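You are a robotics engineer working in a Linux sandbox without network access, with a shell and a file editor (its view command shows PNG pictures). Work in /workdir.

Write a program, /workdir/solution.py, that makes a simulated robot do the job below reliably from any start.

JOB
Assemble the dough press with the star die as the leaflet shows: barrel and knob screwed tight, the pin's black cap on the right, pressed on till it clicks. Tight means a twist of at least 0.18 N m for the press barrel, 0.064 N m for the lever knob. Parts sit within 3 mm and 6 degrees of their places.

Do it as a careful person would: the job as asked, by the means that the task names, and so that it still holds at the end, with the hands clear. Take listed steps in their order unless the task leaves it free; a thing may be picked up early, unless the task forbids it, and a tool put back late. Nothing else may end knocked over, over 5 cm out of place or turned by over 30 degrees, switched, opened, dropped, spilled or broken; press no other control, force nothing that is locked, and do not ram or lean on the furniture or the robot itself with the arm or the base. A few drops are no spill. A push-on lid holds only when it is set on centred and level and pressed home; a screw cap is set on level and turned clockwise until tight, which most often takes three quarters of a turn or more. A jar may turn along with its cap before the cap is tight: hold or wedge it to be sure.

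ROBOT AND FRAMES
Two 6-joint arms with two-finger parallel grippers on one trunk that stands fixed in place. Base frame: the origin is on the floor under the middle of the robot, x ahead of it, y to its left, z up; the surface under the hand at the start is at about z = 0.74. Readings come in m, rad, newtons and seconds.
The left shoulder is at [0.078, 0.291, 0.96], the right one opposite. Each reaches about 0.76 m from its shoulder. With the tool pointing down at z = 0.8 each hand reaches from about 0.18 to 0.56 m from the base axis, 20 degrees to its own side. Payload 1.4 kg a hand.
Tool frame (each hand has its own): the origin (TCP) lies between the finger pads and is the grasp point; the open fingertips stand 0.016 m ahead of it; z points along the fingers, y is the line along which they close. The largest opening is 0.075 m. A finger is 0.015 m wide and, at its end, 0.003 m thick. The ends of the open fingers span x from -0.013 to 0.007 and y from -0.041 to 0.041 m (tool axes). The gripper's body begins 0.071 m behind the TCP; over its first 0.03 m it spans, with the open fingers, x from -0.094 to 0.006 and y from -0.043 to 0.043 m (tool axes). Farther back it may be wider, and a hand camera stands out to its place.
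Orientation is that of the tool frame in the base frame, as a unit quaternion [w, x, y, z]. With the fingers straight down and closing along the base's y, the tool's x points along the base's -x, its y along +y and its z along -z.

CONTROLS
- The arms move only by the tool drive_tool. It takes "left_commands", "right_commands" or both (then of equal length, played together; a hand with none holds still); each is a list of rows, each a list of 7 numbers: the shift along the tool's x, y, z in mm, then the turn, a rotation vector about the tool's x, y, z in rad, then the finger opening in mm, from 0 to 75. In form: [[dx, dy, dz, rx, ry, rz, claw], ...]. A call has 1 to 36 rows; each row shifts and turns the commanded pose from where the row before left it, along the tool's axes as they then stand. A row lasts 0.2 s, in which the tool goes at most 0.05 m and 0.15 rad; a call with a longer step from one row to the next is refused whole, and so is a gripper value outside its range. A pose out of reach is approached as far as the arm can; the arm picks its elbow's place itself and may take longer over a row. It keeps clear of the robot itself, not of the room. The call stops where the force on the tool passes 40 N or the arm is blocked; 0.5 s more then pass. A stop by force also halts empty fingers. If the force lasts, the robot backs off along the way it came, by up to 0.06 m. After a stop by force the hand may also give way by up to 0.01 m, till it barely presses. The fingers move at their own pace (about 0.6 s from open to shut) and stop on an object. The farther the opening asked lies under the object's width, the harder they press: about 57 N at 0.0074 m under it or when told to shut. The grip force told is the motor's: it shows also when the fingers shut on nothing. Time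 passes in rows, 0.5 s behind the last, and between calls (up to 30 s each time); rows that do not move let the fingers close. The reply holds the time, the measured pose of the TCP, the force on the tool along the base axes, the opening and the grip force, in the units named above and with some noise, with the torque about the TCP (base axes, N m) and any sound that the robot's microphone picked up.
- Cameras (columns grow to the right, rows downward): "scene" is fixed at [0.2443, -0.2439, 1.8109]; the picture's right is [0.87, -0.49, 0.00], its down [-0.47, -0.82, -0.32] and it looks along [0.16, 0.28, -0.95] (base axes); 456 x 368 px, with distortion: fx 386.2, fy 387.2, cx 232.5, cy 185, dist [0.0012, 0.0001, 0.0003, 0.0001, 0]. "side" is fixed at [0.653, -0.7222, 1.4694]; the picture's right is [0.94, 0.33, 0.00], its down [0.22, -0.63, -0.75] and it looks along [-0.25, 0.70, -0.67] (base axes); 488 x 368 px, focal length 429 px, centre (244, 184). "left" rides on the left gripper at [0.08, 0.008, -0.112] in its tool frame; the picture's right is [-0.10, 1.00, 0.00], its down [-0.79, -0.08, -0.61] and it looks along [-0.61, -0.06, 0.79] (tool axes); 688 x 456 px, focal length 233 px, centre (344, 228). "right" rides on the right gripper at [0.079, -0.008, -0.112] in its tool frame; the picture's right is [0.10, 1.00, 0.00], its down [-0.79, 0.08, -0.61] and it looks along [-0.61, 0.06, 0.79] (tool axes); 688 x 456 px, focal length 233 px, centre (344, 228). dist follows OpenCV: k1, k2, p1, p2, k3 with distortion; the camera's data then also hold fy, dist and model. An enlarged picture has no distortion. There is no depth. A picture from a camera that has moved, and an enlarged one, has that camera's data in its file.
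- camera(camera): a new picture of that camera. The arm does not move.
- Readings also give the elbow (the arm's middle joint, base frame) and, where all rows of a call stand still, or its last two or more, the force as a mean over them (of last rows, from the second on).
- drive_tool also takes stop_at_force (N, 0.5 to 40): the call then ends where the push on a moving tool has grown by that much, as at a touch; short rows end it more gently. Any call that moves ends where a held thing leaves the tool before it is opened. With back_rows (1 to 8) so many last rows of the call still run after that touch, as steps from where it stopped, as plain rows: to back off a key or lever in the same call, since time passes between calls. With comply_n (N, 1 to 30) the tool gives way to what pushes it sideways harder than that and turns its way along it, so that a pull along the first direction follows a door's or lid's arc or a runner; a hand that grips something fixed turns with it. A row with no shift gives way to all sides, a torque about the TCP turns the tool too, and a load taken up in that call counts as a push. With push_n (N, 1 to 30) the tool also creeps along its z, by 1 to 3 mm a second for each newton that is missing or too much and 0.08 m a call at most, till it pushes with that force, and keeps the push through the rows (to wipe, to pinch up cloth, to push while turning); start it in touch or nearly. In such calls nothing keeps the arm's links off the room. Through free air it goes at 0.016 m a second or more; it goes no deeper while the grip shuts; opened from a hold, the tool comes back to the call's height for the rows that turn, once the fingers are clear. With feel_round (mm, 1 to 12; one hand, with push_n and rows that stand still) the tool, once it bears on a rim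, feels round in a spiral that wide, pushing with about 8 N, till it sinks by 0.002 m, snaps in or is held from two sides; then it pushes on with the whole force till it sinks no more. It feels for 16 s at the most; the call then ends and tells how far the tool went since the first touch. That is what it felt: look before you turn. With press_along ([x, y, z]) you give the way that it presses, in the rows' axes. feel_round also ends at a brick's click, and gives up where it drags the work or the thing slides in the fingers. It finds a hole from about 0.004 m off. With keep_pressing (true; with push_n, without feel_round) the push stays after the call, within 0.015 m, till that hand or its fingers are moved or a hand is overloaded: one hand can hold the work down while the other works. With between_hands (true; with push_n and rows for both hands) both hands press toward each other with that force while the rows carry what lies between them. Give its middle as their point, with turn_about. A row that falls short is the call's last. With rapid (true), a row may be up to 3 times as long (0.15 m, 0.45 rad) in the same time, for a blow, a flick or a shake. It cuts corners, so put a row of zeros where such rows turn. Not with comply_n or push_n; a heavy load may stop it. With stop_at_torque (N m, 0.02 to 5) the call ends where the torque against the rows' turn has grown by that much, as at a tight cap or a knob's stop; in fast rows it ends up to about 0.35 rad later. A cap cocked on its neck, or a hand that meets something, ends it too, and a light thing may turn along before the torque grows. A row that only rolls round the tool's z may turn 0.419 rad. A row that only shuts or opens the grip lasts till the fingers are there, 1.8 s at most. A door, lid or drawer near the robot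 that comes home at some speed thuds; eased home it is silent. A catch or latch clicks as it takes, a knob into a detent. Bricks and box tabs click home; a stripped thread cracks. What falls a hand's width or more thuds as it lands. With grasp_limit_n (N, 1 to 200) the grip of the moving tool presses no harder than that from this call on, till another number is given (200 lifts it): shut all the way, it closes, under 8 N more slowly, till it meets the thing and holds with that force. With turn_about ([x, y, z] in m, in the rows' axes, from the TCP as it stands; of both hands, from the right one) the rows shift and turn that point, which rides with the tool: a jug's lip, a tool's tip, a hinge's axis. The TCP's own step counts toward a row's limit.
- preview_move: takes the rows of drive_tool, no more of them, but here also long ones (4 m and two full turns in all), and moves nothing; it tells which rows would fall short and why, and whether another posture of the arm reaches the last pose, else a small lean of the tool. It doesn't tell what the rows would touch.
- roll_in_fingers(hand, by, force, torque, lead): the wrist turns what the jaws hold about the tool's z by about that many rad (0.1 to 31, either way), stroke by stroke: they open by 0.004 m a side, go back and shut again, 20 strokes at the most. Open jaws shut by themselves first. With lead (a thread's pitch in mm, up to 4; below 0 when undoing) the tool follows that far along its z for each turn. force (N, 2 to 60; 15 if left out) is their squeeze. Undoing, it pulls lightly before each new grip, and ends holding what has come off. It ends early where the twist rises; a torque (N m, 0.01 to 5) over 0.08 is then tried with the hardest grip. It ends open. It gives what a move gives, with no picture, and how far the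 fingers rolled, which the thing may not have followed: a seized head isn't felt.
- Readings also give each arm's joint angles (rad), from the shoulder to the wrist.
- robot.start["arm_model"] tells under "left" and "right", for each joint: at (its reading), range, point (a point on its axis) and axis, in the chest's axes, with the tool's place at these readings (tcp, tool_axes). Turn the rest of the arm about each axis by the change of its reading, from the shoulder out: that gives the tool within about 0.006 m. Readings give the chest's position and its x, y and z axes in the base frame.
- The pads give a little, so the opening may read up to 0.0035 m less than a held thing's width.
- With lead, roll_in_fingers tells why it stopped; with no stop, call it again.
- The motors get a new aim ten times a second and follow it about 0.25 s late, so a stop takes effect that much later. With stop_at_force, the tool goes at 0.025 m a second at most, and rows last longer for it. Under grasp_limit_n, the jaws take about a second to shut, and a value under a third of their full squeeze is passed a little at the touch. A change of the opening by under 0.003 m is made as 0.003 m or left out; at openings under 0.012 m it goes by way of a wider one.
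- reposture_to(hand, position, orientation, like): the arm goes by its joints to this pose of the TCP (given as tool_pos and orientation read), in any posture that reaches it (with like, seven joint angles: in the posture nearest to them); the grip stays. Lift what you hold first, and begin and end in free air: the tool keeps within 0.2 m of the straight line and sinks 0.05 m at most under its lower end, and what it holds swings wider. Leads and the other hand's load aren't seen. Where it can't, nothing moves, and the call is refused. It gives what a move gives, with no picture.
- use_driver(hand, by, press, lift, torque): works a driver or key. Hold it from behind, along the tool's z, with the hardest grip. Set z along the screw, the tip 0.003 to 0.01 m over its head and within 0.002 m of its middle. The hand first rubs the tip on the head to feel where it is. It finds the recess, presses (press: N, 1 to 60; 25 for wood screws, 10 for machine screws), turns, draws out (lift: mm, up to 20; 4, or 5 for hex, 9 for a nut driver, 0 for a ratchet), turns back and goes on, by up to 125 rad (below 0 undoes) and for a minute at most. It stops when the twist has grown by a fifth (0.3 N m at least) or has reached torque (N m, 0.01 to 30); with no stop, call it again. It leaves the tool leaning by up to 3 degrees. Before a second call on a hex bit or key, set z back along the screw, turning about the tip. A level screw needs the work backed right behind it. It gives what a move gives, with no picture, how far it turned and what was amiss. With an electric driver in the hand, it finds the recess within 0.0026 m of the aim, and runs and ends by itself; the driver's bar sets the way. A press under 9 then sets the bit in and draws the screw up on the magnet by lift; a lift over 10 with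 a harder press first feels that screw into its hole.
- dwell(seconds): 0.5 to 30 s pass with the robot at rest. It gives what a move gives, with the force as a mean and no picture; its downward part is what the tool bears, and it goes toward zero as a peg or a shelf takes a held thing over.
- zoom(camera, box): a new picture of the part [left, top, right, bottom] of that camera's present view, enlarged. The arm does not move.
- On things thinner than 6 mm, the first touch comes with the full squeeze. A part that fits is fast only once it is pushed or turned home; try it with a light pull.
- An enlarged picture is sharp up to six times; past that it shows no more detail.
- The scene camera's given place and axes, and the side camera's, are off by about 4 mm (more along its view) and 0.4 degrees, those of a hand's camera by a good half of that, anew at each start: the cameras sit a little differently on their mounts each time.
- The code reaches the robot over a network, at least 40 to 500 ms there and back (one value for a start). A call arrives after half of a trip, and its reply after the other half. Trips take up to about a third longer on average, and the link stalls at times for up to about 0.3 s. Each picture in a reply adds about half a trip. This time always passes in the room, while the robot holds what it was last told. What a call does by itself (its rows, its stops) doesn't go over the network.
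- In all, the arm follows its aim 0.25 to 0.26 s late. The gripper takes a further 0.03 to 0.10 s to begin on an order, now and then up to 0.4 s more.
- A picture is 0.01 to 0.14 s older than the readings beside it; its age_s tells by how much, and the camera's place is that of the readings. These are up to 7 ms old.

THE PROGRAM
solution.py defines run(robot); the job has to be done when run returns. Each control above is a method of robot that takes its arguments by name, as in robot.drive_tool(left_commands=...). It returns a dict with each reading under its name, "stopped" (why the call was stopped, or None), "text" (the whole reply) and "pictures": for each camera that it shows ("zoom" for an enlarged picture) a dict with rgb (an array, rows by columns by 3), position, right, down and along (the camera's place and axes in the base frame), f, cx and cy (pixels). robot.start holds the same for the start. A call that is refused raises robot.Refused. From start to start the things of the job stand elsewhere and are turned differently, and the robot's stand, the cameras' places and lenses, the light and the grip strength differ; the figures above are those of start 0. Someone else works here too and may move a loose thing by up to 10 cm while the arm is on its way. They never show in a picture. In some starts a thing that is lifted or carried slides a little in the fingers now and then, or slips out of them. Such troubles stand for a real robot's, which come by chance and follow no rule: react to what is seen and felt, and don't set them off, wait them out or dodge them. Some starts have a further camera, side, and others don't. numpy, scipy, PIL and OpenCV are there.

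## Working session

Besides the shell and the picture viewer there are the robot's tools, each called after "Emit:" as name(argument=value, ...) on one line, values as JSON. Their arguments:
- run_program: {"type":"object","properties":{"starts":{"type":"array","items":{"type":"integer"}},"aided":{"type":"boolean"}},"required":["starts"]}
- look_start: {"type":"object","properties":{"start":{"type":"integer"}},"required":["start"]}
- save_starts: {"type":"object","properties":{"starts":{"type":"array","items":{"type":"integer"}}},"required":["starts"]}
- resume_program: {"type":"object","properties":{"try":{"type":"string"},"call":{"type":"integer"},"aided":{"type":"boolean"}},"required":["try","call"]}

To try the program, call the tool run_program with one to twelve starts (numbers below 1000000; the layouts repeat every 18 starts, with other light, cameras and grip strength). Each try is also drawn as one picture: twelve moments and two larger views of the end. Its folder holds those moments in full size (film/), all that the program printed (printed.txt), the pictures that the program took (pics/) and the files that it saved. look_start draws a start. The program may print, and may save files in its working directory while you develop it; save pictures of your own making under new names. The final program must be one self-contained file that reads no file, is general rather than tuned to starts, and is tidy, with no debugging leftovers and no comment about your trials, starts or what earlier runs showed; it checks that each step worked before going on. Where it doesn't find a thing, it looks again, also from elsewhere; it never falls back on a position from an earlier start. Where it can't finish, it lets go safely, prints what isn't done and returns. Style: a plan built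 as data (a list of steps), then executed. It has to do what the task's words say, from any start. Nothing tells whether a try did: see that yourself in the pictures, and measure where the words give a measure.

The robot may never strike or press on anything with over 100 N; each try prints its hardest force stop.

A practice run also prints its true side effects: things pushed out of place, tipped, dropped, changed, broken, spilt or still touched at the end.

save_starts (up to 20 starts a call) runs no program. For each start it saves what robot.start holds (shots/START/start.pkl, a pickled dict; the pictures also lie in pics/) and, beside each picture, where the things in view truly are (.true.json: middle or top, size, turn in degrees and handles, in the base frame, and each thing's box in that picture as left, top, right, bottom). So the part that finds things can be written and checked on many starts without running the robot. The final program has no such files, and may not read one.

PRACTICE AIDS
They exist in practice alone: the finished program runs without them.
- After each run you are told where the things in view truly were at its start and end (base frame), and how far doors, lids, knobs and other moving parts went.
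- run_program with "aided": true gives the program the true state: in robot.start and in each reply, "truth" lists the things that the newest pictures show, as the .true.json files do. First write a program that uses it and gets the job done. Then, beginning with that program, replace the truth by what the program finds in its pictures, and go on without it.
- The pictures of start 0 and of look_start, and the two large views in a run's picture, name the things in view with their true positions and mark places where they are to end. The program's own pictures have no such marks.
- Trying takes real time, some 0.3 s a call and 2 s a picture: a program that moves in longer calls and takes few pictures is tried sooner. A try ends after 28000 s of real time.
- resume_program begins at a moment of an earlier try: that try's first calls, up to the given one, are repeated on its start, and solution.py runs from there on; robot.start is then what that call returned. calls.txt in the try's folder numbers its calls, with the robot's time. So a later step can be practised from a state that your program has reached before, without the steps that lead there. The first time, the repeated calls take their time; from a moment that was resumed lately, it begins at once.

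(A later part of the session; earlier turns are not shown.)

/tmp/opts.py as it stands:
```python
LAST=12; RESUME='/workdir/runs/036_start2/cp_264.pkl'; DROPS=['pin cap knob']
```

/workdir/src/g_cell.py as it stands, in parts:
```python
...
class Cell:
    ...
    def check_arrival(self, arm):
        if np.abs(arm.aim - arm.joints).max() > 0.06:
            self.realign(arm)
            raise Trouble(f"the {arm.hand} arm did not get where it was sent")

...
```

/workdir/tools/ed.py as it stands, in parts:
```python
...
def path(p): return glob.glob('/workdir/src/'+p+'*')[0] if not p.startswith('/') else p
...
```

```bash
cd /workdir; cat src/l_steps.py
```

```text
# ---------------------------------------------------------------- fitting parts

def standoff(arm, seat):
    """How far the held part still stands back from a seat along its axis."""
    return carry(invert(seat) @ arm.tool, arm.tip)[2]


def slide(cell, arm, target, pace=2.0):
    """Takes the held part straight toward a pose, in or near touch."""
    cell.glide(arm, tool_for(arm, target), pace, arm.tip, free=False)
    cell.calibration.doubt_stand(0.7)


def wiggle(cell, arm, target, radius=3.0):
    """Presses the held part toward a pose while its foot is urged round in a circle."""
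    angles = np.linspace(0, 3 * np.pi, 16)
    sizes = radius * np.minimum(np.sin(angles / 3) * 3, 1)
    tools = [tool_for(arm, target @ shift(r * np.cos(a), r * np.sin(a))) for r, a in zip(sizes, angles)]
    cell.move(arm, arm.joints_for(np.array(tools)))
    cell.calibration.doubt_stand(0.7)


SEARCH = [(0, 0), (0, 0)] + [(r * np.cos(a), r * np.sin(a)) for r, a in zip([1.6] * 4 + [2.8] * 6, np.arange(10) * 2.4)]


def line_up(cell, arm, seat, x, y, clear):
    """Brings the held part's foot just before a mouth that lies clear mm back from its seat. Returns the seat as seen."""
    found = align(cell, arm, seat @ shift(x, y, clear + 6)) @ seat
    cell.settle(arm, tool_for(arm, found @ shift(x, y, clear + 3)), 1.3, arm.tip)
    return found


def enter(cell, arm, seat, clear, depth=7.0):
    """Leads the held part's foot into a mouth, seeking it if need be. Returns the seat as seen."""
    for x, y in SEARCH:
        found = line_up(cell, arm, seat, x, y, clear)
        for _ in range(2):
            slide(cell, arm, found @ shift(x, y, clear - depth))
            if standoff(arm, found) < clear - depth / 2:
                return found @ shift(x / 2, y / 2)
        cell.glide(arm, tool_for(arm, found @ shift(z=clear + 6)), about=arm.tip)
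    raise Trouble(f"the {arm.part} does not go in")


def bottom(cell, arm, seat, beyond=3.0):
    """Slides the held part on toward a place beyond its seat; False if it sticks well before."""
    for _ in range(4):
        before = standoff(arm, seat)
        slide(cell, arm, seat @ shift(z=-beyond), 3.0 if before > 15 else 2.0)
        if standoff(arm, seat) + beyond < 4 or before - standoff(arm, seat) < 0.7:
            break
    return standoff(arm, seat) + beyond < 8


def mount(cell, arm, at):
    """Leaves the held part on the stand."""
    cell.mounted[arm.part] = at
    let_go(cell, arm, HANDLING[arm.part].slack)


def look_from(cell, place, way):
    """Takes an idle hand to where its camera sees a place on the stand from about one way; returns its arm."""
    target, views = carry(cell.stand, place), []
    for arm in cell.arms.values():
        tools = viewpoints(cell, arm, target, (70, 110, 150))[0] if not arm.part and not arm.engaged else []
        for tool in tools:
            sight = (tool @ arm.mount)[:3, 3] - target
            views.append((angle_between(sight, cell.stand[:3, :3] @ way) + np.linalg.norm(sight) / 500, arm, tool))
    if not views:
        raise Trouble("no way to look at the press")
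    _, arm, tool = views[np.argmin([view[0] for view in views] + 0.1 * cell.troubles * cell.random.random(len(views)))]
    cell.travel(arm, tool)
    return arm


SEEN_FROM = {"dish": (0.6, -1, 0.7), "die": (0.3, -1, 1.2), "barrel": (0.5, -1, 1), "piston": (0.5, -1, 1),
             "lever": (-1, -0.5, 1), "pin": (-0.5, -1, 1.2), "cap": (0.5, -1, 1.2), "knob": (-1, -0.5, 0.6)}


def inspect(cell, name, arm=None, fits=lambda off: True, way=None):
    """Looks how a part sits, first with this arm as it stands. Returns the arm, and the part's pose relative to its seat.

    One that does not fit counts as loose again, and one that is not seen as lost.
    """
    expected, seen = cell.mounted[name], False
    for looser in (0, 0, 4)[arm is None:]:
        arm = arm or look_from(cell, Body(SHAPES[name], expected).corners().mean(0), way or SEEN_FROM[name])
        cell.mounted[name] = expected
        seen = cell.see_mounted(arm, name, cell.see_stand(arm), looser=looser)
        off = invert(SEATS[name]) @ cell.mounted[name]
        if seen and fits(off):
            return arm, off
        arm = None
    at = cell.mounted.pop(name)
    if seen:
        cell.loose[name] = cell.stand @ at
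    raise Trouble(f"the {name} does not sit right")


def within(across, low, high, tilt=4.0):
    """A test for a part's pose relative to its seat."""
    return lambda off: np.hypot(*off[:2, 3]) < across and low < off[2, 3] < high and angle_between(off[:3, 2], EZ) < tilt * DEG


def drop_in(cell, name, clear, depth=7.0, hover=20.0, rest=0.0, beyond=3.0):
    """Sets a round part into or onto the mouth that is clear mm above where it comes to rest."""
    arm, seat = None, SEATS[name] @ shift(z=rest)
    if name not in cell.mounted:
        arm = fetch(cell, name, seat, (clear + hover) * EZ)
        found = enter(cell, arm, seat, clear, depth)
        if not bottom(cell, arm, found, beyond):
            wiggle(cell, arm, found @ shift(z=max(standoff(arm, found) - 8, -beyond)), 2.0)
            if not bottom(cell, arm, found, beyond):
                raise Trouble(f"the {name} sticks on its way in")
        mount(cell, arm, seat)
    inspect(cell, name, arm, within(2.5, rest - 3.5, rest + (2.2 if rest == 0 else 3.5)))


def nudge(cell, name, face, beyond):
    """Pushes a part home along the stand's y, with the fingertips on its face and their aim some mm beyond."""
    start, end = shift(y=min((cell.mounted[name] - SEATS[name])[1, 3], 0)) @ SEATS[name] @ face, SEATS[name] @ face
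    arm, relative = best_stance(cell, f"push the {name}", "nudge", end, (start - end)[:3, 3] - 9 * EY, 0, without=[name])
    arm.claw = arm.opening = 0.0
    approach(cell, arm, cell.stand @ shift(0, -14, 20) @ start @ relative)
    stand = cell.see_stand(arm)
    cell.settle(arm, stand @ shift(y=-8) @ start @ relative)
    cell.mounted[name] = SEATS[name]
    cell.glide(arm, stand @ shift(y=-6) @ end @ relative, 5, free=False)
    for _ in range(2):
        cell.glide(arm, stand @ shift(y=beyond) @ end @ relative, 2, free=False)
    cell.calibration.doubt_stand(1.5)
    arm.exit = (stand @ shift(0, -35, 20) @ end @ relative)[:3, 3]
    withdraw(cell, arm)
    return arm


def slide_dish(cell):
    arm, start = None, shift(0, -68, BASE_TOP)
    if "dish" not in cell.mounted:
        arm = fetch(cell, "dish", start, 35 * EZ)
        bottom(cell, arm, align(cell, arm, shift(z=7) @ start) @ start, 1.5)
        mount(cell, arm, start)
    for least in (0.3, -0.5, -1.0, -1.8):
        if inspect(cell, "dish", arm, lambda off: abs(off[0, 3]) < 7 and within(90, -3, 3)(off))[1][1, 3] > least:
            return
        arm = nudge(cell, "dish", shift(y=-27), 5.5)
    raise Trouble("the dish does not reach its stop")


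def lay_lever(cell):
    """Lowers the lever into the slot and slides it against the slot's end, where the holes line up."""
    arm, short = None, SEATS["lever"] @ shift(y=-4)
    if "lever" not in cell.mounted:
        arm = fetch(cell, "lever", short, 45 * EZ)
        slide(cell, arm, enter(cell, arm, short, 25, 9) @ shift(z=8), 3)
        found = cell.see_stand(arm) @ short
        check_load(cell, arm)
        slide(cell, arm, found @ shift(z=0.5))
        for _ in range(2):
            slide(cell, arm, found @ shift(y=8))
        mount(cell, arm, SEATS["lever"])
    for least in (np.inf if "lever" in cell.doubted else -0.4, -0.4, -1.0, -1.5):
        if inspect(cell, "lever", arm, lambda off: within(12, -3, 3)(off) and abs(carry(off, 72 * EY)[2]) < 2)[1][1, 3] > least:
            return
        arm = nudge(cell, "lever", shift(y=-84), 4.0)
    raise Trouble("the lever does not reach the end of the slot")


def straining(arm, posture, force, about=(0, 0, 0)):
    """Aims that lead softly to where the arm, held at a posture, exerts a force."""
    strain = arm.strain(posture, force, about)
    return np.linspace(arm.aim, posture + strain + arm.lag.at(np.sign(strain) * (np.abs(strain) > 0.004) * 0.7), 4)[1:]


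BESIDE_POST = np.array([35.0, 0, 25])


def post_stance(cell):
    return best_stance(cell, "hold the post", "post", UPRIGHT, BESIDE_POST, HANDLING["post"].wide, hand="right")


def hold_post(cell):
    """The right hand takes the post from the right and leans on it."""
    arm, relative = post_stance(cell)
    arm.claw = arm.opening = HANDLING["post"].wide
    approach(cell, arm, cell.stand @ shift(*BESIDE_POST) @ relative)
    stand = cell.see_stand(arm)
    close_on(cell, arm, "post", relative, lambda: stand)
    cell.drive({arm: straining(arm, arm.joints, -8 * EZ)})
    cell.calibration.doubt_stand(2)
    return arm


def advance_pin(cell, arm):
    """Pushes the pin through the post and the lever step by step, till the fingertips are at the post."""
    seat, stalls = SEATS["pin"], 0
    found, best = line_up(cell, arm, seat, 0, 0, PIN_SHAFT), PIN_SHAFT
    while stalls < (len(SEARCH) if best > PIN_SHAFT - 6 else 4):
        x, y = SEARCH[stalls]
        before = standoff(arm, found)
        target = found @ shift(x, y, max(before - 11, 1))
        slide(cell, arm, target)
        if before - standoff(arm, found) < 5 and before > 12:
            wiggle(cell, arm, found @ shift(z=standoff(arm, found) - 7))
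        found = cell.see_stand(arm) @ seat
        check_load(cell, arm, may_be_hidden=standoff(arm, found) < 30)
        now = standoff(arm, found)
        if now < 6.5 or 0 < before - now < 1 and now < 11:
            return now
        if now < best - 2.5:
            best, stalls = now, 0
        elif before - now < 3:
            stalls += 1
            cell.glide(arm, tool_for(arm, found @ shift(*SEARCH[stalls % len(SEARCH)], now + 5)), about=arm.tip, free=False)
    cell.doubted.add("lever")
    raise Trouble("the pin does not go through")


def insert_pin(cell):
    arm = None
    if "pin" not in cell.mounted:
        if cell.holder("pin") is not cell.arms["right"]:
            post_stance(cell)
        arm = fetch(cell, "pin", shift(-3) @ SEATS["pin"], -66 * EX, hand="left")
        helper = hold_post(cell)
        mount_at = SEATS["pin"] @ shift(z=advance_pin(cell, arm))
        arm.exit = arm.tool[:3, 3] - 26 * cell.stand[:3, 0]
        mount(cell, arm, mount_at)
        let_go(cell, helper, helper.opening)
    inspect(cell, "pin", arm, within(3, -3, 14, 6))


FINGER_EDGE = np.array([5.5, 0, 16])


def lean_on_pin(cell, arm, tool):
    for _ in range(2):
        cell.glide(arm, tool, 2, FINGER_EDGE, free=False)
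    cell.relax(arm)
    cell.calibration.doubt_stand(1.5)


def touch_pin(cell):
    """The left fingertips push the pin's head against the post and stay on it. Returns the arm."""
    seat = SEATS["pin"]
    out = max((invert(seat) @ cell.mounted["pin"])[2, 3], 0)
    arm, relative = best_stance(cell, "press on the pin", "press", seat, -(22 + out) * EX, 0, without=["pin"], hand="left")
    arm.claw = arm.opening = 0.0
    approach(cell, arm, cell.stand @ shift(-22 - out) @ seat @ relative)
    found = cell.see_stand(arm) @ seat
    cell.settle(arm, found @ shift(z=out + 6) @ relative, about=FINGER_EDGE)
    lean_on_pin(cell, arm, found @ shift(z=-2.5) @ relative)
    cell.mounted["pin"] = seat
    return arm


def start_cap(cell, right, left):
    """Slides the cap over the pin's tip. Where it misses, the pin and the left fingertips give way before it."""
    clear, touching = PIN_SHAFT - 2 * POST_HALF, left.tool
    for x, y in SEARCH:
        found = line_up(cell, right, SEATS["cap"], x, y, clear)
        slide(cell, right, found @ shift(x, y, 2))
        if standoff(right, found) + carry(touching - left.tool, FINGER_EDGE) @ found[:3, 2] < 7:
            slide(cell, right, found @ shift(z=-1))
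            cell.relax(right)
            return
        cell.glide(right, tool_for(right, found @ shift(z=clear + 6)), about=right.tip, free=False)
        lean_on_pin(cell, left, shift(*found[:3, 2]) @ touching)
    raise Trouble("the cap does not go onto the pin")


def squeeze(cell, left, right, tip):
    """Both hands press toward each other along the pin, harder and harder, till it clicks or one of them slides off."""
    axis, presses = cell.stand[:3, 0], [(left, left.joints, FINGER_EDGE, 1), (right, right.joints, tip, -1)]
    for force in (3, 6, 9, 12, 15, 18, 21, 23):
        stopped = cell.drive({arm: straining(arm, posture, sign * force * axis, about) for arm, posture, about, sign in presses})
        drifts = [carry(tool_at(arm.hand, arm.joints) - tool_at(arm.hand, posture), about) for arm, posture, about, _ in presses]
        if heard_click(cell) or stopped or np.linalg.norm(np.cross(drifts, axis), axis=1).max() > 7:
            break
    cell.drive({arm: np.linspace(arm.aim, posture + arm.lag.at(0), 7)[1:] for arm, posture, _, _ in presses})
    cell.calibration.doubt_stand(2)


def press_cap(cell):
    """The right hand presses the cap onto the pin, against the left one on its head."""
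    seat, slack, cell.heard = SEATS["cap"], HANDLING["cap"].slack, ""
    if "cap" in cell.mounted:
        right, relative = best_stance(cell, "take the cap", "cap", shift(3) @ seat, 28 * EX, slack, without=["cap"], hand="right")
        right.claw = right.opening = slack
        approach(cell, right, cell.stand @ shift(31) @ seat @ relative)
        left = touch_pin(cell)
        found = cell.see_stand(right) @ shift(3) @ seat
        close_on(cell, right, "cap", relative, lambda: found)
        tip = invert(relative)[:3, 3]
    else:
        right = fetch(cell, "cap", shift(3) @ seat, 28 * EX, hand="right")
        left = touch_pin(cell)
        start_cap(cell, right, left)
        tip, cell.mounted["cap"], right.opening = right.tip, seat, slack
        right.part, right.load = None, None
    squeeze(cell, left, right, tip)
    for arm in (right, left):
        withdraw(cell, arm)
    if not heard_click(cell):
        inspect(cell, "cap", right, within(3, -3, 12, 10))
        raise Trouble("the cap did not click")


def heard_click(cell):
    return any(word in line for line in cell.heard.splitlines() if "heard" in line for word in ("snap", "click"))


# ---------------------------------------------------------------- screwing

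class Thread:
    """How a part is screwed on: the squeeze and the push (N), the twist that counts as tight (N m) and the most strokes."""

    def __init__(self, squeeze, push, twist, strokes):
        self.squeeze, self.push, self.twist, self.strokes = squeeze, push, twist, strokes


# The turn in one row: while a part is still high on its thread, when it is nearly down, and once it has become stiff.
BRISK, STEADY, SLOW = 0.11, 0.07, 0.035
THREADS = {"barrel": Thread(25, 8, 0.27, 16), "knob": Thread(20, 4, 0.15, 34)}


def stroke_plan(cell, name):
    """The arm, its tool pose relative to a part and the angle of the longest easy clockwise stroke."""
    handling, at, best = HANDLING[name], cell.stand @ shift(*cell.mounted[name][:3, 3]), (0, None)
    tools = at @ ROLLS[None] @ handling.holds[:, None]
    for arm in (arm for arm in cell.arms.values() if not arm.part):
        marks = rate_stances(cell, arm, tools, 12 * EZ, handling.slack, [name])
        marks *= 1 - 0.05 * min(cell.troubles, 4) * cell.random.random((len(marks), 1))
        for count in range(4, 12):
            runs = np.min([np.roll(marks, -i, 1) for i in range(count)], 0)
            runs = np.where(runs > 0, runs + 0.05 * count - 2 * handling.dislike[:, None], 0)
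            hold, first = np.unravel_index(runs.argmax(), runs.shape)
            if runs.max() > best[0]:
                best = runs.max(), (arm, invert(at) @ tools[hold, first], (count - 1) * 15 * DEG)
    return best[1]


def arc(arm, at, relative, start, end, step):
    """Postures that take the tool round an upright axis, clockwise for growing angles."""
    angles = np.linspace(start, end, int(abs(end - start) / step) + 2)[1:]
    return arm.joints_for(at @ turns(EZ, -angles) @ relative)


def stroke(cell, arm, at, span, thread, step=STEADY):
    """Turns the gripped part about the upright axis of a pose and presses it down.

    Returns the angle turned, and whether the twist has risen to the tight one.
    """
    relative, about, stiff = invert(at) @ arm.tool, carry(invert(arm.tool), at[:3, 3]), False
    marks = np.linspace(0, span, 2 if step == BRISK else 4)
    for start, end in zip(marks, marks[1:]):
        path = arc(arm, at, relative, start, end, step)
        aims = arm.lead(path)[0] + [arm.strain(joints, -thread.push * EZ, about) for joints in np.r_[[arm.joints], path]]
        if start == 0:
            cell.drive({arm: np.linspace(arm.aim, aims[0], 4)[1:]})
            easy = arm.torque[2]
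        stopped = cell.drive({arm: aims[1:]}, stop_at_torque=thread.twist)
        if stopped and "torque" not in stopped:
            raise Trouble(f"the {arm.hand} arm was stopped: {stopped}")
        stiff = bool(stopped) or arm.torque[2] - easy > thread.twist + 0.05
        if stiff:
            break
    cell.relax(arm)
    cell.calibration.doubt_stand(2.5)
    return -yaw_of(invert(at) @ arm.tool @ invert(relative)), stiff


def seat_of(cell, name):
    """Where a part belongs in the stand's frame; the knob follows the lever, which has some play."""
    return shift(*carry(cell.mounted["lever"], STUD)) if name == "knob" else SEATS[name]


def see_threaded(cell, arm, name):
    """The pose of a part on its thread as this hand sees it, and its height over its seat."""
    view = cell.look(arm, [Body(SHAPES[part], cell.stand @ at) for part, at in [("stand", UPRIGHT), *cell.mounted.items()]])
    stand, height = cell.see_stand(arm, view), (cell.mounted[name] - seat_of(cell, name))[2, 3]
    if name == "knob":
        cell.see_mounted(arm, "lever", stand, view)
    seat = seat_of(cell, name)
    cell.mounted[name] = seat @ shift(z=height)
    if not (height > 3 and cell.see_mounted(arm, name, stand, view) or cell.see_mounted(arm, name, stand)):
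        withdraw(cell, arm)
        inspect(cell, name, None, within(9, -5, 16, 8))
        raise Trouble(f"the {name} is not seen between the fingers")
    return stand @ shift(*cell.mounted[name][:3, 3]), (cell.mounted[name] - seat)[2, 3]


def screw_tight(cell, name):
    """Turns a part stroke by stroke till it is down and a fresh stroke meets the tight twist at once."""
    thread, at = THREADS[name], cell.stand @ shift(*cell.mounted[name][:3, 3])
    arm, relative, span = planned(f"turn the {name}", lambda: stroke_plan(cell, name))
    arm.claw = arm.opening = HANDLING[name].slack
    approach(cell, arm, shift(z=25) @ at @ relative)
    stiff = False
    for _ in range(thread.strokes):
        at, height = see_threaded(cell, arm, name)
        if np.linalg.norm((at @ relative - arm.tool)[:3, 3]) > 1.5:
            cell.settle(arm, at @ relative)
        cell.set_claw(arm, 0.0, grasp_limit_n=thread.squeeze)
        if not holds_width(arm, HANDLING[name].widths).any():
            raise Trouble(f"the fingers missed the {name}")
        angle, stiff = stroke(cell, arm, at, span, thread, SLOW if stiff else STEADY if height < 2.3 else BRISK)
        arm.exit = arm.tool[:3, 3] + 30 * EZ
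        if stiff and angle < 20 * DEG and height < 2.5:
            withdraw(cell, arm)
            return
        cell.set_claw(arm, arm.opening)
        cell.move(arm, arc(arm, at, relative, angle, 0, 0.12), free=True)
    raise Trouble(f"the {name} does not get tight")


def start_knob(cell):
    """Sets the knob on the stud and gives it a first turn before letting go, so that it cannot topple."""
    arm = None
    if "knob" not in cell.mounted:
        arm = fetch(cell, "knob", seat_of(cell, "knob") @ shift(z=4), 30 * EZ, sweep=8)
        align(cell, arm, seat_of(cell, "knob") @ shift(z=22))
        cell.see_mounted(arm, "lever", cell.see_stand(arm))
        seat = seat_of(cell, "knob")
        bottom(cell, arm, enter(cell, arm, seat @ shift(z=4), 6.7, 4))
        cell.relax(arm)
        stroke(cell, arm, pose(None, carry(arm.tool, arm.tip)), 120 * DEG, THREADS["knob"])
        arm.exit = arm.tool[:3, 3] + 30 * EZ
        mount(cell, arm, seat @ shift(z=7))
    inspect(cell, "knob", arm, within(9, -4, 12, 6))


def centre_lever(cell):
    """Swings the lever by its knob to the middle of its play."""
    for _ in range(4):
        if abs(carry(inspect(cell, "lever", way=(0, -0.6, 1))[1], STUD)[0]) < 1.7:
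            return
        handling, cell.mounted["knob"] = HANDLING["knob"], seat_of(cell, "knob")
        arm, relative = best_stance(cell, "take the knob", "knob", cell.mounted["knob"], 25 * EZ, handling.slack, without=["knob"])
        arm.claw = arm.opening = handling.slack
        approach(cell, arm, cell.stand @ shift(z=25) @ cell.mounted["knob"] @ relative)
        close_on(cell, arm, "knob", relative, lambda: see_threaded(cell, arm, "knob")[0], 15.0)
        for _ in range(5):
            x, y, _ = cell.mounted["knob"][:3, 3] - PIVOT
            if abs(x) < 0.7:
                break
            hinge = cell.stand @ shift(*PIVOT)
            cell.glide(arm, hinge @ turn(EZ, (x + np.sign(x)) / y) @ invert(hinge) @ arm.tool, 2, free=False)
            cell.calibration.doubt_stand(1.5)
            see_threaded(cell, arm, "knob")
        let_go(cell, arm, handling.slack)
    raise Trouble("the lever does not stay in the middle")


def seat_pin(cell):
    """Takes up the pin's play, so that its head lies against the post."""
    arm = None
    for _ in range(3):
        arm, off = inspect(cell, "pin", arm)
        if off[2, 3] < 1.5:
            return
        arm = touch_pin(cell)
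        withdraw(cell, arm)
    raise Trouble("the pin's head stands off")
```

```bash
cd /workdir; cat src/m_plan.py src/j_handle.py; cat tools/dev.sh tools/drop.sh tools/lg.sh
```

```text
# ---------------------------------------------------------------- the plan

def find_parts(cell):
    if not all(map(cell.knows, SEATS)):
        survey(cell, ["stand", *SEATS])


def clear_hands(cell):
    for arm in cell.arms.values():
        cell.rest(arm, PARKED)


# What each step does, the part that it fits, and how.
PLAN = [
    ("find the stand", None, survey, dict(wanted=["stand"])),
    ("measure the hands against the stand", None, calibrate, {}),
    ("find the parts", None, find_parts, {}),
    ("set the stand where both hands reach it", None, place_stand, {}),
    ("slide the dish under the shelf", "dish", slide_dish, {}),
    ("lay the star die on the neck", "die", drop_in, dict(name="die", clear=7, depth=6.5, hover=24)),
    ("set the barrel on the neck", "barrel", drop_in, dict(name="barrel", clear=12.2, rest=6.8)),
    ("screw the barrel tight", "barrel", screw_tight, dict(name="barrel")),
    ("put the piston in the barrel", "piston", drop_in, dict(name="piston", clear=51, depth=8, hover=18, beyond=-2)),
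    ("lay the lever in the slot", "lever", lay_lever, {}),
    ("push the pin in from the left", "pin", insert_pin, {}),
    ("press the cap on from the right till it clicks", "cap", press_cap, {}),
    ("set the knob on the stud", "knob", start_knob, {}),
    ("screw the knob tight", "knob", screw_tight, dict(name="knob")),
    ("centre the lever", "lever", centre_lever, {}),
    ("push the pin's head home", "pin", seat_pin, {}),
    ("see that the dish is still at its stop", "dish", slide_dish, {}),
    ("take the hands clear", None, clear_hands, {}),
]
TRIES = 7


def get_free(cell):
    """Takes both hands out of the work; a part that is still in the fingers stays there."""
    for arm in cell.arms.values():
        if arm.part and not holds_width(arm, HANDLING[arm.part].widths[arm.hold]):
            arm.part, arm.load = None, None
        try:
            cell.relax(arm)
            withdraw(cell, arm)
        except Trouble as trouble:
            print(f"while withdrawing: {trouble}")


def give_up(cell):
    get_free(cell)
    for arm in cell.arms.values():
        try:
            if arm.part:
                set_aside(cell, arm.part)
            cell.rest(arm, PARKED)
        except Trouble as trouble:
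            print(f"while letting go: {trouble}")


def recover(cell, trouble):
    get_free(cell)
    survey(cell, ["stand"])
    if isinstance(trouble, NoWay):
        make_room(cell, trouble.plan)
        return
    if cell.troubles in (2, 4):
        empty_hands(cell)
    if cell.mounted and cell.troubles % 2:
        place_stand(cell, bearable=5.0)


def undone(cell, step):
    """The steps before this one whose part has come off again or is in doubt."""
    return [i for i, (_, part, _, _) in enumerate(PLAN[:step]) if part and (part not in cell.mounted or part in cell.doubted)]


def run(robot):
    cell, troubles, todo, setback = Cell(robot), [0] * len(PLAN), list(range(len(PLAN))), None
    while todo and troubles[todo[0]] < TRIES:
        cell.troubles = troubles[todo[0]]
        try:
            if setback:
                recover(cell, setback)
                todo = sorted({*undone(cell, todo[0]), *todo})
            words, part, action, options = PLAN[todo[0]]
            action(cell, **options)
            print(f"done: {words}")
            cell.doubted.discard(part)
            todo, setback = todo[1:], None
        except (Trouble, robot.Refused) as trouble:
            print(f"trouble with '{PLAN[todo[0]][0]}': {trouble}")
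            troubles[todo[0]] += 1
            todo, setback = sorted({*undone(cell, todo[0]), *todo}), trouble
    if todo:
        give_up(cell)
        print("not done: " + "; ".join(PLAN[i][0] for i in todo))


# ---------------------------------------------------------------- taking parts and putting them down

def approach(cell, arm, tool):
    """Travels to a pose near the work, to which the hand will also withdraw."""
    cell.travel(arm, tool)
    arm.exit = tool[:3, 3]


def withdraw(cell, arm):
    """Gets a hand free of the work; the fingers open unless they carry a part."""
    if not arm.part and arm.claw != arm.opening:
        before = arm.gap
        cell.set_claw(arm, arm.opening)
        if before < arm.gap < arm.opening - 3:  # They are wedged in something, which they would take along.
            arm.opening = (before + arm.gap) / 2 + 1
            cell.set_claw(arm, arm.opening)
    place, arm.exit = arm.exit, None
    if place is not None:
        cell.move(arm, arm.line(pose(arm.tool[:3, :3], place), 12))


def let_go(cell, arm, opening):
    cell.relax(arm)
    arm.part, arm.load, arm.opening = None, None, opening
    withdraw(cell, arm)


def holds_width(arm, width):
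    return abs(arm.gap - width + 1) < 4.5


def close_on(cell, arm, name, relative, see, squeeze=None):
    """Leads the open fingers onto a thing and shuts them; see tells its pose, which is checked again at the last."""
    handling, at = HANDLING[name], see()
    for _ in range(3):
        cell.settle(arm, at @ relative)
        at = see()
        if np.linalg.norm((at @ relative - arm.tool)[:3, 3]) < 3:
            break
    if np.linalg.norm((at @ relative - arm.tool)[:3, 3]) > 6:
        raise Trouble(f"the fingers do not get round the {name}")
    arm.opening = arm.claw
    cell.set_claw(arm, 0.0, grasp_limit_n=squeeze or handling.squeeze)
    if not holds_width(arm, handling.widths).any():
        raise Trouble(f"the fingers missed the {name}")
    return at


def take_on(arm, name, hold, at, relative):
    """Notes that the fingers, meant to be at a pose relative to a thing, have shut on it and drawn it to their middle."""
    held = invert(arm.tool) @ at
    arm.part, arm.hold, arm.load = name, hold, Body(SHAPES[name], shift(y=-(held @ relative)[1, 3]) @ held)


def check_load(cell, arm, may_be_hidden=False):
    if not holds_width(arm, HANDLING[arm.part].widths[arm.hold]) or not (cell.see_load(arm) or may_be_hidden):
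        raise Trouble(f"the {arm.part} is not seen in the fingers")


def pick(cell, haul):
    arm, name, handling = haul.arm, haul.name, HANDLING[haul.name]
    relative = invert(cell.loose[name]) @ haul.start
    arm.claw = arm.opening = handling.wide
    approach(cell, arm, backed(haul.start, handling.lift * EZ))
    take_on(arm, name, haul.hold, close_on(cell, arm, name, relative, lambda: cell.see_loose(arm, name)), relative)
    del cell.loose[name]
    arm.exit = None
    cell.move(arm, arm.line(shift(z=handling.lift) @ arm.tool, 5 if name == "pin" else 12))
    check_load(cell, arm)


def upright_on(at, target):
    """A round part's pose moved onto a target with the least turning."""
    return pose(swing(at[:3, 2], target[:3, 2])[:3, :3] @ at[:3, :3], target[:3, 3])


def tool_for(arm, target):
    """The tool pose that brings the held part to a pose."""
    if arm.part != "lever":
        target = upright_on(arm.tool @ arm.load.at, target)
    return target @ invert(arm.load.at)


def put_down(cell, haul):
    arm, name = haul.arm, haul.name
    approach(cell, arm, backed(haul.end, HOVER * EZ))
    cell.see_load(arm)
    cell.settle(arm, tool_for(arm, shift(z=4) @ haul.rest.at), within=2)
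    cell.glide(arm, tool_for(arm, shift(z=-1.5) @ haul.rest.at), 2, free=False)
    cell.loose[name] = haul.rest.settled
    let_go(cell, arm, HANDLING[name].wide)
    with suppress(Trouble):  # One that has rolled off is sought again when it is needed.
        cell.see_loose(arm, name)


def find(cell, name):
    """Makes sure that a part's place is known, and notes what else has been moved."""
    if not cell.holder(name):
        Scan(cell).update()
    if not cell.knows(name) or not cell.knows("stand"):
        survey(cell, ["stand", name])
    if name in cell.unsure and name in TOPPLED and name in cell.loose:
        examine(cell, name)


def set_aside(cell, name):
    find(cell, name)
    haul = planned(f"put the {name} aside", lambda: plan_haul(cell, name) or plan_haul(cell, name, rests=PROPPED.get(name)))
    if not cell.holder(name):
        pick(cell, haul)
    put_down(cell, haul)


def empty_hands(cell):
    """Puts down what the hands hold, as far as there is a way to."""
    for arm in cell.arms.values():
        if arm.part:
            with suppress(NoWay):
                set_aside(cell, arm.part)


def fetch(cell, name, seat, back, **options):
    """Brings a part to where it stands back from its seat (both in the stand's frame); returns the arm that has it."""
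    def plan():
        return plan_haul(cell, name, stances_at_stand(cell, name, seat, back, HANDLING[name].slack, without=[name], **options))

    for _ in range(5):
        find(cell, name)
        haul = planned(f"take the {name}", plan)
        if not cell.holder(name):
            pick(cell, haul)
            if is_askew(haul.arm):
                continue
        if haul.rest is None:
            approach(cell, haul.arm, shift(*cell.stand[:3, :3] @ back) @ haul.end)
            return haul.arm
        put_down(cell, haul)
    raise Trouble(f"the {name} could not be fetched")


def align(cell, arm, seat):
    """Brings the held part to a pose in the stand's frame by sight; returns the stand's pose as this hand sees it."""
    for _ in range(4):
        stand = cell.see_stand(arm)
        check_load(cell, arm)
        goal = tool_for(arm, stand @ seat)
        if np.linalg.norm(carry(arm.tool - goal, arm.tip)) < 4:
            break
        cell.settle(arm, goal, 2.0, arm.tip)
    return stand
#!/bin/bash
# dev.sh LAST [checkpoint]
cd /workdir; r=None; [ -n "$2" ] && r="'/workdir/runs/$2'"
echo "LAST=$1; RESUME=$r" > /tmp/opts.py
python3 tools/build.py /tmp/opts.py exp/wrap.py && cd /tmp && python3 -c "import sys; sys.path.insert(0,'/workdir'); sys.dont_write_bytecode=True; import solution"
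#!/bin/bash
cd /workdir; r=None; [ -n "$2" ] && r="'/workdir/runs/$2'"
echo "LAST=${3:-99}; RESUME=$r; DROPS=$1" > /tmp/opts.py
python3 tools/build.py /tmp/opts.py exp/wrap.py exp/drop2.py && cd /tmp && python3 -c "import sys; sys.path.insert(0,'/workdir'); sys.dont_write_bytecode=True; import solution"
#!/bin/bash
# lg.sh run from to [f]   log between calls; with f also good fits
awk -v a=$2 -v b=$3 '{n=substr($1,2)+0; if(n>=a&&n<=b) print}' /workdir/runs/$1/log.txt | if [ -z "$4" ]; then grep -v -E "fit [0-9]+_[a-z_-]+ ok|locate$"; else grep -v "locate$" | sed -E 's/ sd \[[^]]*\]//'; fi | grep -v "PRINT done" | sed -E 's/ +/ /g; s/\[ /[/g; s/ \]/]/g; s/ -> None//' | cut -c1-190
```

```bash
cd /workdir; cat > /tmp/e1.py <<'E'
import sys; sys.path.insert(0,'/workdir/tools'); from ed import *
sub('g_cell','.max() > 0.06:\n            self.realign','.max() > 0.09:\n            self.realign')
E
python3 /tmp/e1.py; tools/dev.sh 99; grep -n "0.09:" src/g_cell.py; cat exp/wrap.py | head -150; df -h /workdir | tail -1
```

```text
171:        if np.abs(arm.aim - arm.joints).max() > 0.09:
import pickle, time, os, sys, traceback, builtins
from PIL import Image
np.set_printoptions(precision=2,suppress=True,linewidth=200)
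LOG=open('log.txt','w')
NOW=[0.0]; CALLS=[0]; TRUTH={}; NPIC=[0]; CPU0=time.process_time()
def log(*a): builtins.print(f'[{CALLS[0]} {NOW[0]:.0f}s]',*a,file=LOG,flush=True)
def print(*a):
    log('PRINT',*a)
    if not str(a[0]).startswith('done'): builtins.print(f'[{CALLS[0]} {NOW[0]:.0f}s]',*a)
def v6(v): return (np.array(v)*[1,1,1,1/DEG,1/DEG,1/DEG]).round(1)
NAMES={'stand':'press stand','dish':'catch dish','die':'star die','barrel':'press barrel','piston':'press piston','lever':'press lever','block':'pin block','cap':'pin cap','knob':'lever knob','pin':'pivot pin','noodle die':'noodle die'}
class Spy:
    def __init__(s,r):
        s.r=r; s.start=r.start; s.Refused=r.Refused; s.take(r.start)
    def take(s,rep):
        if 'time_s' in rep: NOW[0]=rep['time_s']
        for t in rep.get('truth') or []:
            old=TRUTH.get(t['name']); TRUTH[t['name']]=t
            if old and 'centre' in t:
                d=1000*np.linalg.norm(np.subtract(t['centre'],old['centre'])); held=[NAMES.get(a.part) for a in CELL[0].arms.values()] if CELL else []
                if d>4 and t['name'] not in held: log('  TRUE-MOVE',t['name'],f'{d:.0f} mm to',(1000*np.array(t['centre'])).round(),'tilt',t.get('tilt'))
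    def __getattr__(s,n):
        f=getattr(s.r,n)
        def call(**k):
            CALLS[0]+=1; rep=f(**k); s.take(rep)
            if rep.get('stopped'): log('STOP',n,rep['stopped'][:140])
            for line in rep.get('text','').split('\n'):
                if n not in('camera','zoom') and not line.startswith(('left','right','time','chest','truth','stopped in','stops so far')) and line.strip(): log('  text:',line[:200])
            if n=='drive_tool':
                builtins.print(CALLS[0],{x:y for x,y in k.items() if 'commands' not in x},*[f"{h} n{len(k[h+'_commands'])} claw {k[h+'_commands'][-1][6]:.0f} pos {1000*np.array(rep[h+'_tool_pos'])} F {np.array(rep[h+'_force'])} T {np.array(rep[h+'_torque'])} gap {1000*rep[h+'_finger_gap']:.1f} grip {rep[h+'_grasp_force']}" for h in SIDES if h+'_commands' in k],file=MOVES,flush=True)
            return rep
        return call
MOVES=open('moves.txt','w'); CELL=[]
def draw(view,body,others):
    im=view.rgb.clip(0,255).astype(np.uint8)
    o=Outline(view,body,list(others),4,4.0)
    if len(o.points):
        g,m=o.nearest(np.zeros(len(o.points)),1.5)
        for p,mm,w in zip(o.pixels,m,o.worth):
            cv2.circle(im,tuple(np.rint(p*16).astype(int)),14,((0,255,0) if w==1 else (0,255,255)) if mm>0.25 else (255,0,255),-1,cv2.LINE_AA,4)
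    return im
os.makedirs('fits',exist_ok=True); NFIT=[0]
def shape_name(shapes):
    for n,sh in SHAPES.items():
        if sh is shapes: return n
        if len(shapes)==1 and shapes[0] is sh[-1]: return n+'-'
        if len(shapes)==1 and shapes[0] is sh[0]: return n+'+'
    return ('hand',float(shapes[-2].corners[:,1].min()*2))
_fit=Fit.__init__
def fit_init(s,views,body,modes,others=(),*a,**k):
    _fit(s,views,body,modes,others,*a,**k)
    name=shape_name(body.shapes); NFIT[0]+=1; tag=f'{NFIT[0]:04d}_{name}'.replace(' ','_')
    log('     fit',tag,'ok ' if s.good else 'BAD',f'sup {s.support:.2f} cov {s.cover:.2f} n {s.count} f {views[0].f[0]:.0f}','moved',v6(step_between(body.at,s.at)),'sd',v6(np.sqrt(np.diag(s.remaining))),sys._getframe(1).f_code.co_name)
    v=views[0]
    pickle.dump(dict(call=getattr(v,'call',None),at=v.at,f=v.f,centre=v.centre,table=v.table,name=name,guess=body.at,modes=modes,result=s.at,others=[(shape_name(o.shapes),o.at) for o in others]),open(f'fits/{tag}.pkl','wb'))
Fit.__init__=fit_init
_picture=Cell.picture
def picture(s,*a,**k):
    v=_picture(s,*a,**k); v.call=CALLS[0]; return v
Cell.picture=picture; BASE=[0]
def brief(x):
    if isinstance(x,Arm): return x.hand
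    if isinstance(x,(str,int,bool)) or x is None: return str(x)
    if isinstance(x,(float,np.floating)): return f'{x:.2f}'
    if isinstance(x,np.ndarray): return str(v6(np.r_[x[:3,3],rotvec(x)])) if x.shape==(4,4) else str(x.round(1)) if x.size<7 else '..'
    if isinstance(x,tuple): return '('+', '.join(map(brief,x))+')'
    if isinstance(x,Haul): return f'<{x.name} {x.arm.hand} hold {x.hold} mark {x.mark:.2f} rest {None if x.rest is None else (x.rest.at[:3,3].round(),round(np.degrees(np.arccos(x.rest.at[2,2]))))}>'
    return '' if isinstance(x,Cell) else '..'
DEPTH=[0]
def trace(name,args=True):
    f=globals()[name]
    def g(*a,**k):
        DEPTH[0]+=1
        try: r=f(*a,**k)
        finally: DEPTH[0]-=1
        extra=''
        if name in('slide','wiggle'): extra='off '+str(carry(invert(a[2])@a[1].tool,a[1].tip).round(1))
        if name=='stroke': extra=f'T {a[1].torque} angle {r[0]/DEG:.0f}'
        log(' '*DEPTH[0],name,*[brief(x) for x in a if not(isinstance(x,np.ndarray) and x.shape==(4,4))],'->',brief(r),extra); return r
    globals()[name]=g
for _n in TRACED if 'TRACED' in globals() else 'plan_haul pick put_down carry_stand start_cap squeeze survey enter bottom slide wiggle inspect nudge hold_post advance_pin touch_pin stroke_plan stroke see_threaded look_from make_room examine'.split():
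    if _n in globals(): trace(_n)
_ca=Cell.check_arrival
def ca(s,arm):
    d=arm.aim-arm.joints
    if np.abs(d).max()>0.03: log('  LAG',arm.hand,(1000*d).round(),(1000*arm.lag.state.T).round().tolist(),sys._getframe(2).f_code.co_name)
    return _ca(s,arm)
Cell.check_arrival=ca
_tr=Trouble.__init__
def tr_init(s,*a):
    _tr(s,*a); log('TROUBLE',a[0],'<'.join(f.name for f in traceback.extract_stack()[-2::-1] if f.name not in('g','step','run','planned') and f.name[0] not in '_<'))
    if CELL: save(CELL[0],-1,'tp')
Trouble.__init__=tr_init
def enc(x):
    if isinstance(x,Spy): return ('spy',)
    if isinstance(x,Calibration) and enc.cal: return ('cal',)
    if isinstance(x,list) and x and any(x is s for s in SHAPES.values()): return ('shapes',shape_name(x))
    if type(x).__name__ in globals() and type(x).__module__==Cell.__module__:
        if isinstance(x,Calibration): enc.cal=True
        return ('obj',type(x).__name__,{k:enc(v) for k,v in vars(x).items()})
    if isinstance(x,dict): return ('dict',{k:enc(v) for k,v in x.items()})
    if isinstance(x,list): return ('list',[enc(v) for v in x])
    return ('raw',x)
def dec(t,spy):
    if t[0]=='spy': return spy
    if t[0]=='cal': return dec.cal
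    if t[0]=='shapes': return SHAPES[t[1]]
    if t[0]=='dict': return {k:dec(v,spy) for k,v in t[1].items()}
    if t[0]=='list': return [dec(v,spy) for v in t[1]]
    if t[0]=='raw': return t[1]
    c=globals()[t[1]]; o=c.__new__(c)
    if t[1]=='Calibration': dec.cal=o
    o.__dict__.update({k:dec(v,spy) for k,v in t[2].items()}); return o
def save(cell,i,tag='cp'):
    enc.cal=False
    pickle.dump(dict(cell=enc(cell),calls=CALLS[0],step=i,truth=TRUTH),open(f'{tag}_{CALLS[0]}.pkl','wb'))
def true_report(cell):
    s=TRUTH.get('press stand')
    if not s: return
    S=on_table(*1000*np.array(s['centre'][:2]),s['yaw']*DEG)
    log('  true stand',placing(S)*[1,1,1/DEG],'believed',placing(cell.stand)*[1,1,1/DEG],*[f"{n} {carry(invert(S),1000*np.array(TRUTH[NAMES[n]]['centre'])).round(1)}" for n in list(cell.mounted)[-2:] if NAMES[n] in TRUTH])
_run=run
def run(robot):
    spy=Spy(robot); skip=set(); _Cell=Cell.__init__
    if RESUME:
        d=pickle.load(open(RESUME,'rb')); spy.start=pickle.load(open(os.path.dirname(RESUME)+'/start.pkl','rb')); CALLS[0]=d['calls']; TRUTH.update(d['truth']); skip=set(range(d['step']))
    pickle.dump(spy.start,open('start.pkl','wb'))
    def init(s,r):
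        _Cell(s,r); CELL.append(s)
        if RESUME: s.__dict__.update(dec(d['cell'],spy).__dict__)
    Cell.__init__=init
    for i,entry in enumerate(PLAN):
        def step(cell,i=i,action=entry[2],**o):
            if i in skip or i>LAST and i<len(PLAN)-1: return skip.discard(i)
            log('STEP',i,PLAN[i][0],f'cpu {time.process_time()-CPU0:.0f}'); save(cell,i)
            action(cell,**o); true_report(cell)
        PLAN[i]=(*entry[:2],step,*entry[3:])
    try: _run(spy)
    except Exception:
        log(traceback.format_exc()); builtins.print(traceback.format_exc()[-900:])
    builtins.print('end',CALLS[0],f'{NOW[0]:.0f}s cpu {time.process_time()-CPU0:.0f}')
/dev/vda        252G  5.1G   77G   7% /
```

Emit:
run_program(starts=[4,13,14,17], aided=true)

```text
start 4: the program ran to its end; ended at 1043 s after 666 calls; force stops 0; side effects: none; picture: runs/038_start4/film.png
truly, at the start (base frame, m): 
truly, at the end (base frame, m): press stand middle [0.504, 0.115, 0.837], turned -98.0 degrees; catch dish middle [0.498, 0.116, 0.771], turned 82.0 degrees; star die middle [0.497, 0.116, 0.825], turned 147.0 degrees; press piston middle [0.497, 0.117, 0.87], turned 140.0 degrees; press lever middle [0.51, 0.114, 0.924], turned -99.0 degrees; pivot pin middle [0.581, 0.105, 0.919], turned -8.0 degrees; press barrel middle [0.497, 0.116, 0.85], turned 117.0 degrees; pin cap middle [0.577, 0.073, 0.919], turned 172.0 degrees; lever knob middle [0.441, 0.124, 0.947], turned 173.0 degrees; door lever middle [0.139, 0.572, 1.021], turned to -0.0 degrees (shut 0.0, open 40.0); salt dough tub middle [0.408, -0.33, 0.771], turned -78.0 degrees; brown carton left bottom flap middle [0.373, -0.515, 0.748], turned to 0.0 degrees (shut 90.0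, open 0.0); pin block middle [0.478, 0.247, 0.762], turned -125.0 degrees; brown carton front bottom flap middle [0.369, -0.545, 0.742], turned to 0.0 degrees (shut 90.0, open 0.0); noodle die middle [0.378, -0.1, 0.747], turned 90.0 degrees; brown carton left wall middle [0.453, -0.515, 0.748], turned to 2.0 degrees (shut 90.0, open 0.0)
truly, parts that move: brown carton left top flap turns from 90 (shut) to 0 (open) degrees: 0 at the start, 0 to 0 on the way, 0 at the end; brown carton left wall turns from 90 (shut) to 0 (open) degrees: 2 at the start, 2 to 2 on the way, 2 at the end; brown carton left bottom flap turns from 90 (shut) to 0 (open) degrees: 0 at the start, 0 to 0 on the way, 0 at the end; brown carton front bottom flap turns from 90 (shut) to 0 (open) degrees: 0 at the start, 0 to 0 on the way, 0 at the end; door lever turns from 0 (shut) to 40 (open) degrees: -0 at the start, -0 to -0 on the way, -0 at the end
[70 91s] trouble with 'set the stand where both hands reach it': the stand is not where it was
end 666 1043s cpu 62

start 13: the program ran to its end; ended at 1199 s after 722 calls; force stops 0; side effects: none; picture: runs/038_start13/film.png
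truly, at the start (base frame, m): 
truly, at the end (base frame, m): press stand middle [0.478, -0.041, 0.837], turned -104.0 degrees; catch dish middle [0.472, -0.041, 0.771], turned 76.0 degrees; star die middle [0.471, -0.039, 0.825], turned 136.0 degrees; press piston middle [0.471, -0.039, 0.87], turned -31.0 degrees; press lever middle [0.483, -0.041, 0.924], turned -105.0 degrees; pivot pin middle [0.554, -0.058, 0.919], turned -15.0 degrees; press barrel middle [0.471, -0.039, 0.85], turned -135.0 degrees; pin cap middle [0.546, -0.089, 0.919], turned -15.0 degrees; lever knob middle [0.415, -0.023, 0.947], turned -176.0 degrees; door lever middle [0.138, 0.472, 1.021], turned to -0.0 degrees (shut 0.0, open 40.0); salt dough tub middle [0.408, -0.43, 0.771], turned -78.0 degrees; noodle die middle [0.378, -0.2, 0.747], turned 90.0 degrees; door middle [-0.15, 0.472, 0.999], turned to 0.0 degrees (shut 0.0, open 100.0); pin block middle [0.403, 0.094, 0.762], turned -126.0 degrees; play colour box middle [0.533, -0.425, 0.765], turned -97.0 degrees; brown carton left bottom flap middle [0.373, -0.615, 0.748], turned to 0.0 degrees (shut 90.0, open 0.0)
truly, parts that move: brown carton left bottom flap turns from 90 (shut) to 0 (open) degrees: 0 at the start, 0 to 0 on the way, 0 at the end; brown carton left wall turns from 90 (shut) to 0 (open) degrees: 2 at the start, 2 to 2 on the way, 2 at the end; brown carton left top flap turns from 90 (shut) to 0 (open) degrees: 0 at the start, 0 to 0 on the way, 0 at the end; door lever turns from 0 (shut) to 40 (open) degrees: -0 at the start, -0 to -0 on the way, -0 at the end; door turns from 0 (shut) to 100 (open) degrees: 0 at the start, 0 to 0 on the way, 0 at the end
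[434 680s] trouble with 'set the knob on the stud': the stand is not where it was
[450 713s] trouble with 'set the knob on the stud': the stand is not where it was
[485 773s] trouble with 'set the knob on the stud': the stand is not where it was
end 722 1198s cpu 58

start 14: the program ran to its end; ended at 1044 s after 682 calls; force stops 0; side effects: none; picture: runs/038_start14/film.png
truly, at the start (base frame, m): 
truly, at the end (base frame, m): press stand middle [0.481, 0.129, 0.837], turned -111.0 degrees; catch dish middle [0.476, 0.132, 0.771], turned 95.0 degrees; star die middle [0.474, 0.131, 0.825], turned 38.0 degrees; press piston middle [0.474, 0.133, 0.87], turned 98.0 degrees; press lever middle [0.486, 0.127, 0.924], turned -110.0 degrees; pivot pin middle [0.555, 0.104, 0.919], turned 160.0 degrees; press barrel middle [0.474, 0.132, 0.85], turned 91.0 degrees; pin cap middle [0.543, 0.073, 0.919], turned -20.0 degrees; lever knob middle [0.421, 0.151, 0.947], turned 151.0 degrees; salt dough tub middle [0.358, -0.33, 0.771], turned -78.0 degrees; pin block middle [0.43, 0.258, 0.762], turned -110.0 degrees; brown carton left bottom flap middle [0.323, -0.515, 0.748], turned to 0.0 degrees (shut 90.0, open 0.0); brown carton front bottom flap middle [0.319, -0.545, 0.742], turned to 0.0 degrees (shut 90.0, open 0.0); play colour box middle [0.483, -0.325, 0.765], turned -97.0 degrees; brown carton left wall middle [0.403, -0.515, 0.748], turned to 2.0 degrees (shut 90.0, open 0.0); noodle die middle [0.328, -0.1, 0.747], turned 90.0 degrees
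truly, parts that move: brown carton left bottom flap turns from 90 (shut) to 0 (open) degrees: 0 at the start, 0 to 0 on the way, 0 at the end; brown carton front bottom flap turns from 90 (shut) to 0 (open) degrees: 0 at the start, 0 to 0 on the way, 0 at the end; brown carton left wall turns from 90 (shut) to 0 (open) degrees: 2 at the start, 2 to 2 on the way, 2 at the end; brown carton left top flap turns from 90 (shut) to 0 (open) degrees: 0 at the start, 0 to 0 on the way, 0 at the end
end 682 1044s cpu 59

start 17: the program ran to its end; ended at 1199 s after 759 calls; force stops 0; side effects: none; picture: runs/038_start17/film.png
truly, at the start (base frame, m): press stand middle [0.463, 0.119, 0.837], turned -83.0 degrees; catch dish middle [0.481, 0.355, 0.751], turned -21.0 degrees; star die middle [0.319, 0.006, 0.747], turned -142.0 degrees; press piston middle [0.488, -0.187, 0.777], turned -177.0 degrees; press lever middle [0.619, 0.291, 0.756], turned 15.0 degrees; pivot pin middle [0.509, 0.276, 0.78], turned 78.0 degrees; press barrel middle [0.522, -0.066, 0.766], turned 14.0 degrees; pin cap middle [0.447, -0.033, 0.749], turned -180.0 degrees; lever knob middle [0.389, -0.044, 0.757], turned 174.0 degrees; noodle die middle [0.328, -0.1, 0.747], turned 90.0 degrees; pin block middle [0.509, 0.276, 0.762], turned -102.0 degrees; salt dough tub middle [0.358, -0.33, 0.771], turned -78.0 degrees; play colour box middle [0.483, -0.325, 0.765], turned -97.0 degrees; door lever middle [0.088, 0.572, 1.021], turned to -0.0 degrees (shut 0.0, open 40.0)
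truly, at the end (base frame, m): press stand middle [0.468, 0.147, 0.837], turned -122.0 degrees; catch dish middle [0.463, 0.15, 0.771], turned -45.0 degrees; star die middle [0.462, 0.151, 0.825], turned -129.0 degrees; press piston middle [0.462, 0.152, 0.87], turned -166.0 degrees; press lever middle [0.472, 0.144, 0.924], turned -122.0 degrees; pivot pin middle [0.535, 0.108, 0.919], turned 147.0 degrees; press barrel middle [0.462, 0.151, 0.85], turned 99.0 degrees; pin cap middle [0.517, 0.08, 0.919], turned -33.0 degrees; lever knob middle [0.413, 0.181, 0.947], turned -100.0 degrees; door lever middle [0.088, 0.572, 1.021], turned to -0.0 degrees (shut 0.0, open 40.0); salt dough tub middle [0.358, -0.33, 0.771], turned -78.0 degrees; brown carton left bottom flap middle [0.323, -0.515, 0.748], turned to 0.0 degrees (shut 90.0, open 0.0); brown carton front bottom flap middle [0.319, -0.545, 0.742], turned to 0.0 degrees (shut 90.0, open 0.0); play colour box middle [0.483, -0.325, 0.765], turned -97.0 degrees; brown carton left wall middle [0.403, -0.515, 0.748], turned to 2.0 degrees (shut 90.0, open 0.0); noodle die middle [0.328, -0.1, 0.747], turned 90.0 degrees
truly, parts that move: door lever turns from 0 (shut) to 40 (open) degrees: -0 at the start, -0 to -0 on the way, -0 at the end; brown carton left bottom flap turns from 90 (shut) to 0 (open) degrees: 0 at the start, 0 to 0 on the way, 0 at the end; brown carton front bottom flap turns from 90 (shut) to 0 (open) degrees: 0 at the start, 0 to 0 on the way, 0 at the end; brown carton left wall turns from 90 (shut) to 0 (open) degrees: 2 at the start, 2 to 2 on the way, 2 at the end; brown carton left top flap turns from 90 (shut) to 0 (open) degrees: 0 at the start, 0 to 0 on the way, 0 at the end
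[272 396s] trouble with 'lay the lever in the slot': the left arm was stopped: stopped in row 4 (left hand): the held thing left the tool; the commanded pose is now the measured one
[364 554s] trouble with 'push the pin in from the left': the fingers missed the post
[377 585s] trouble with 'push the pin in from the left': the stand is not where it was
end 759 1199s cpu 65
```

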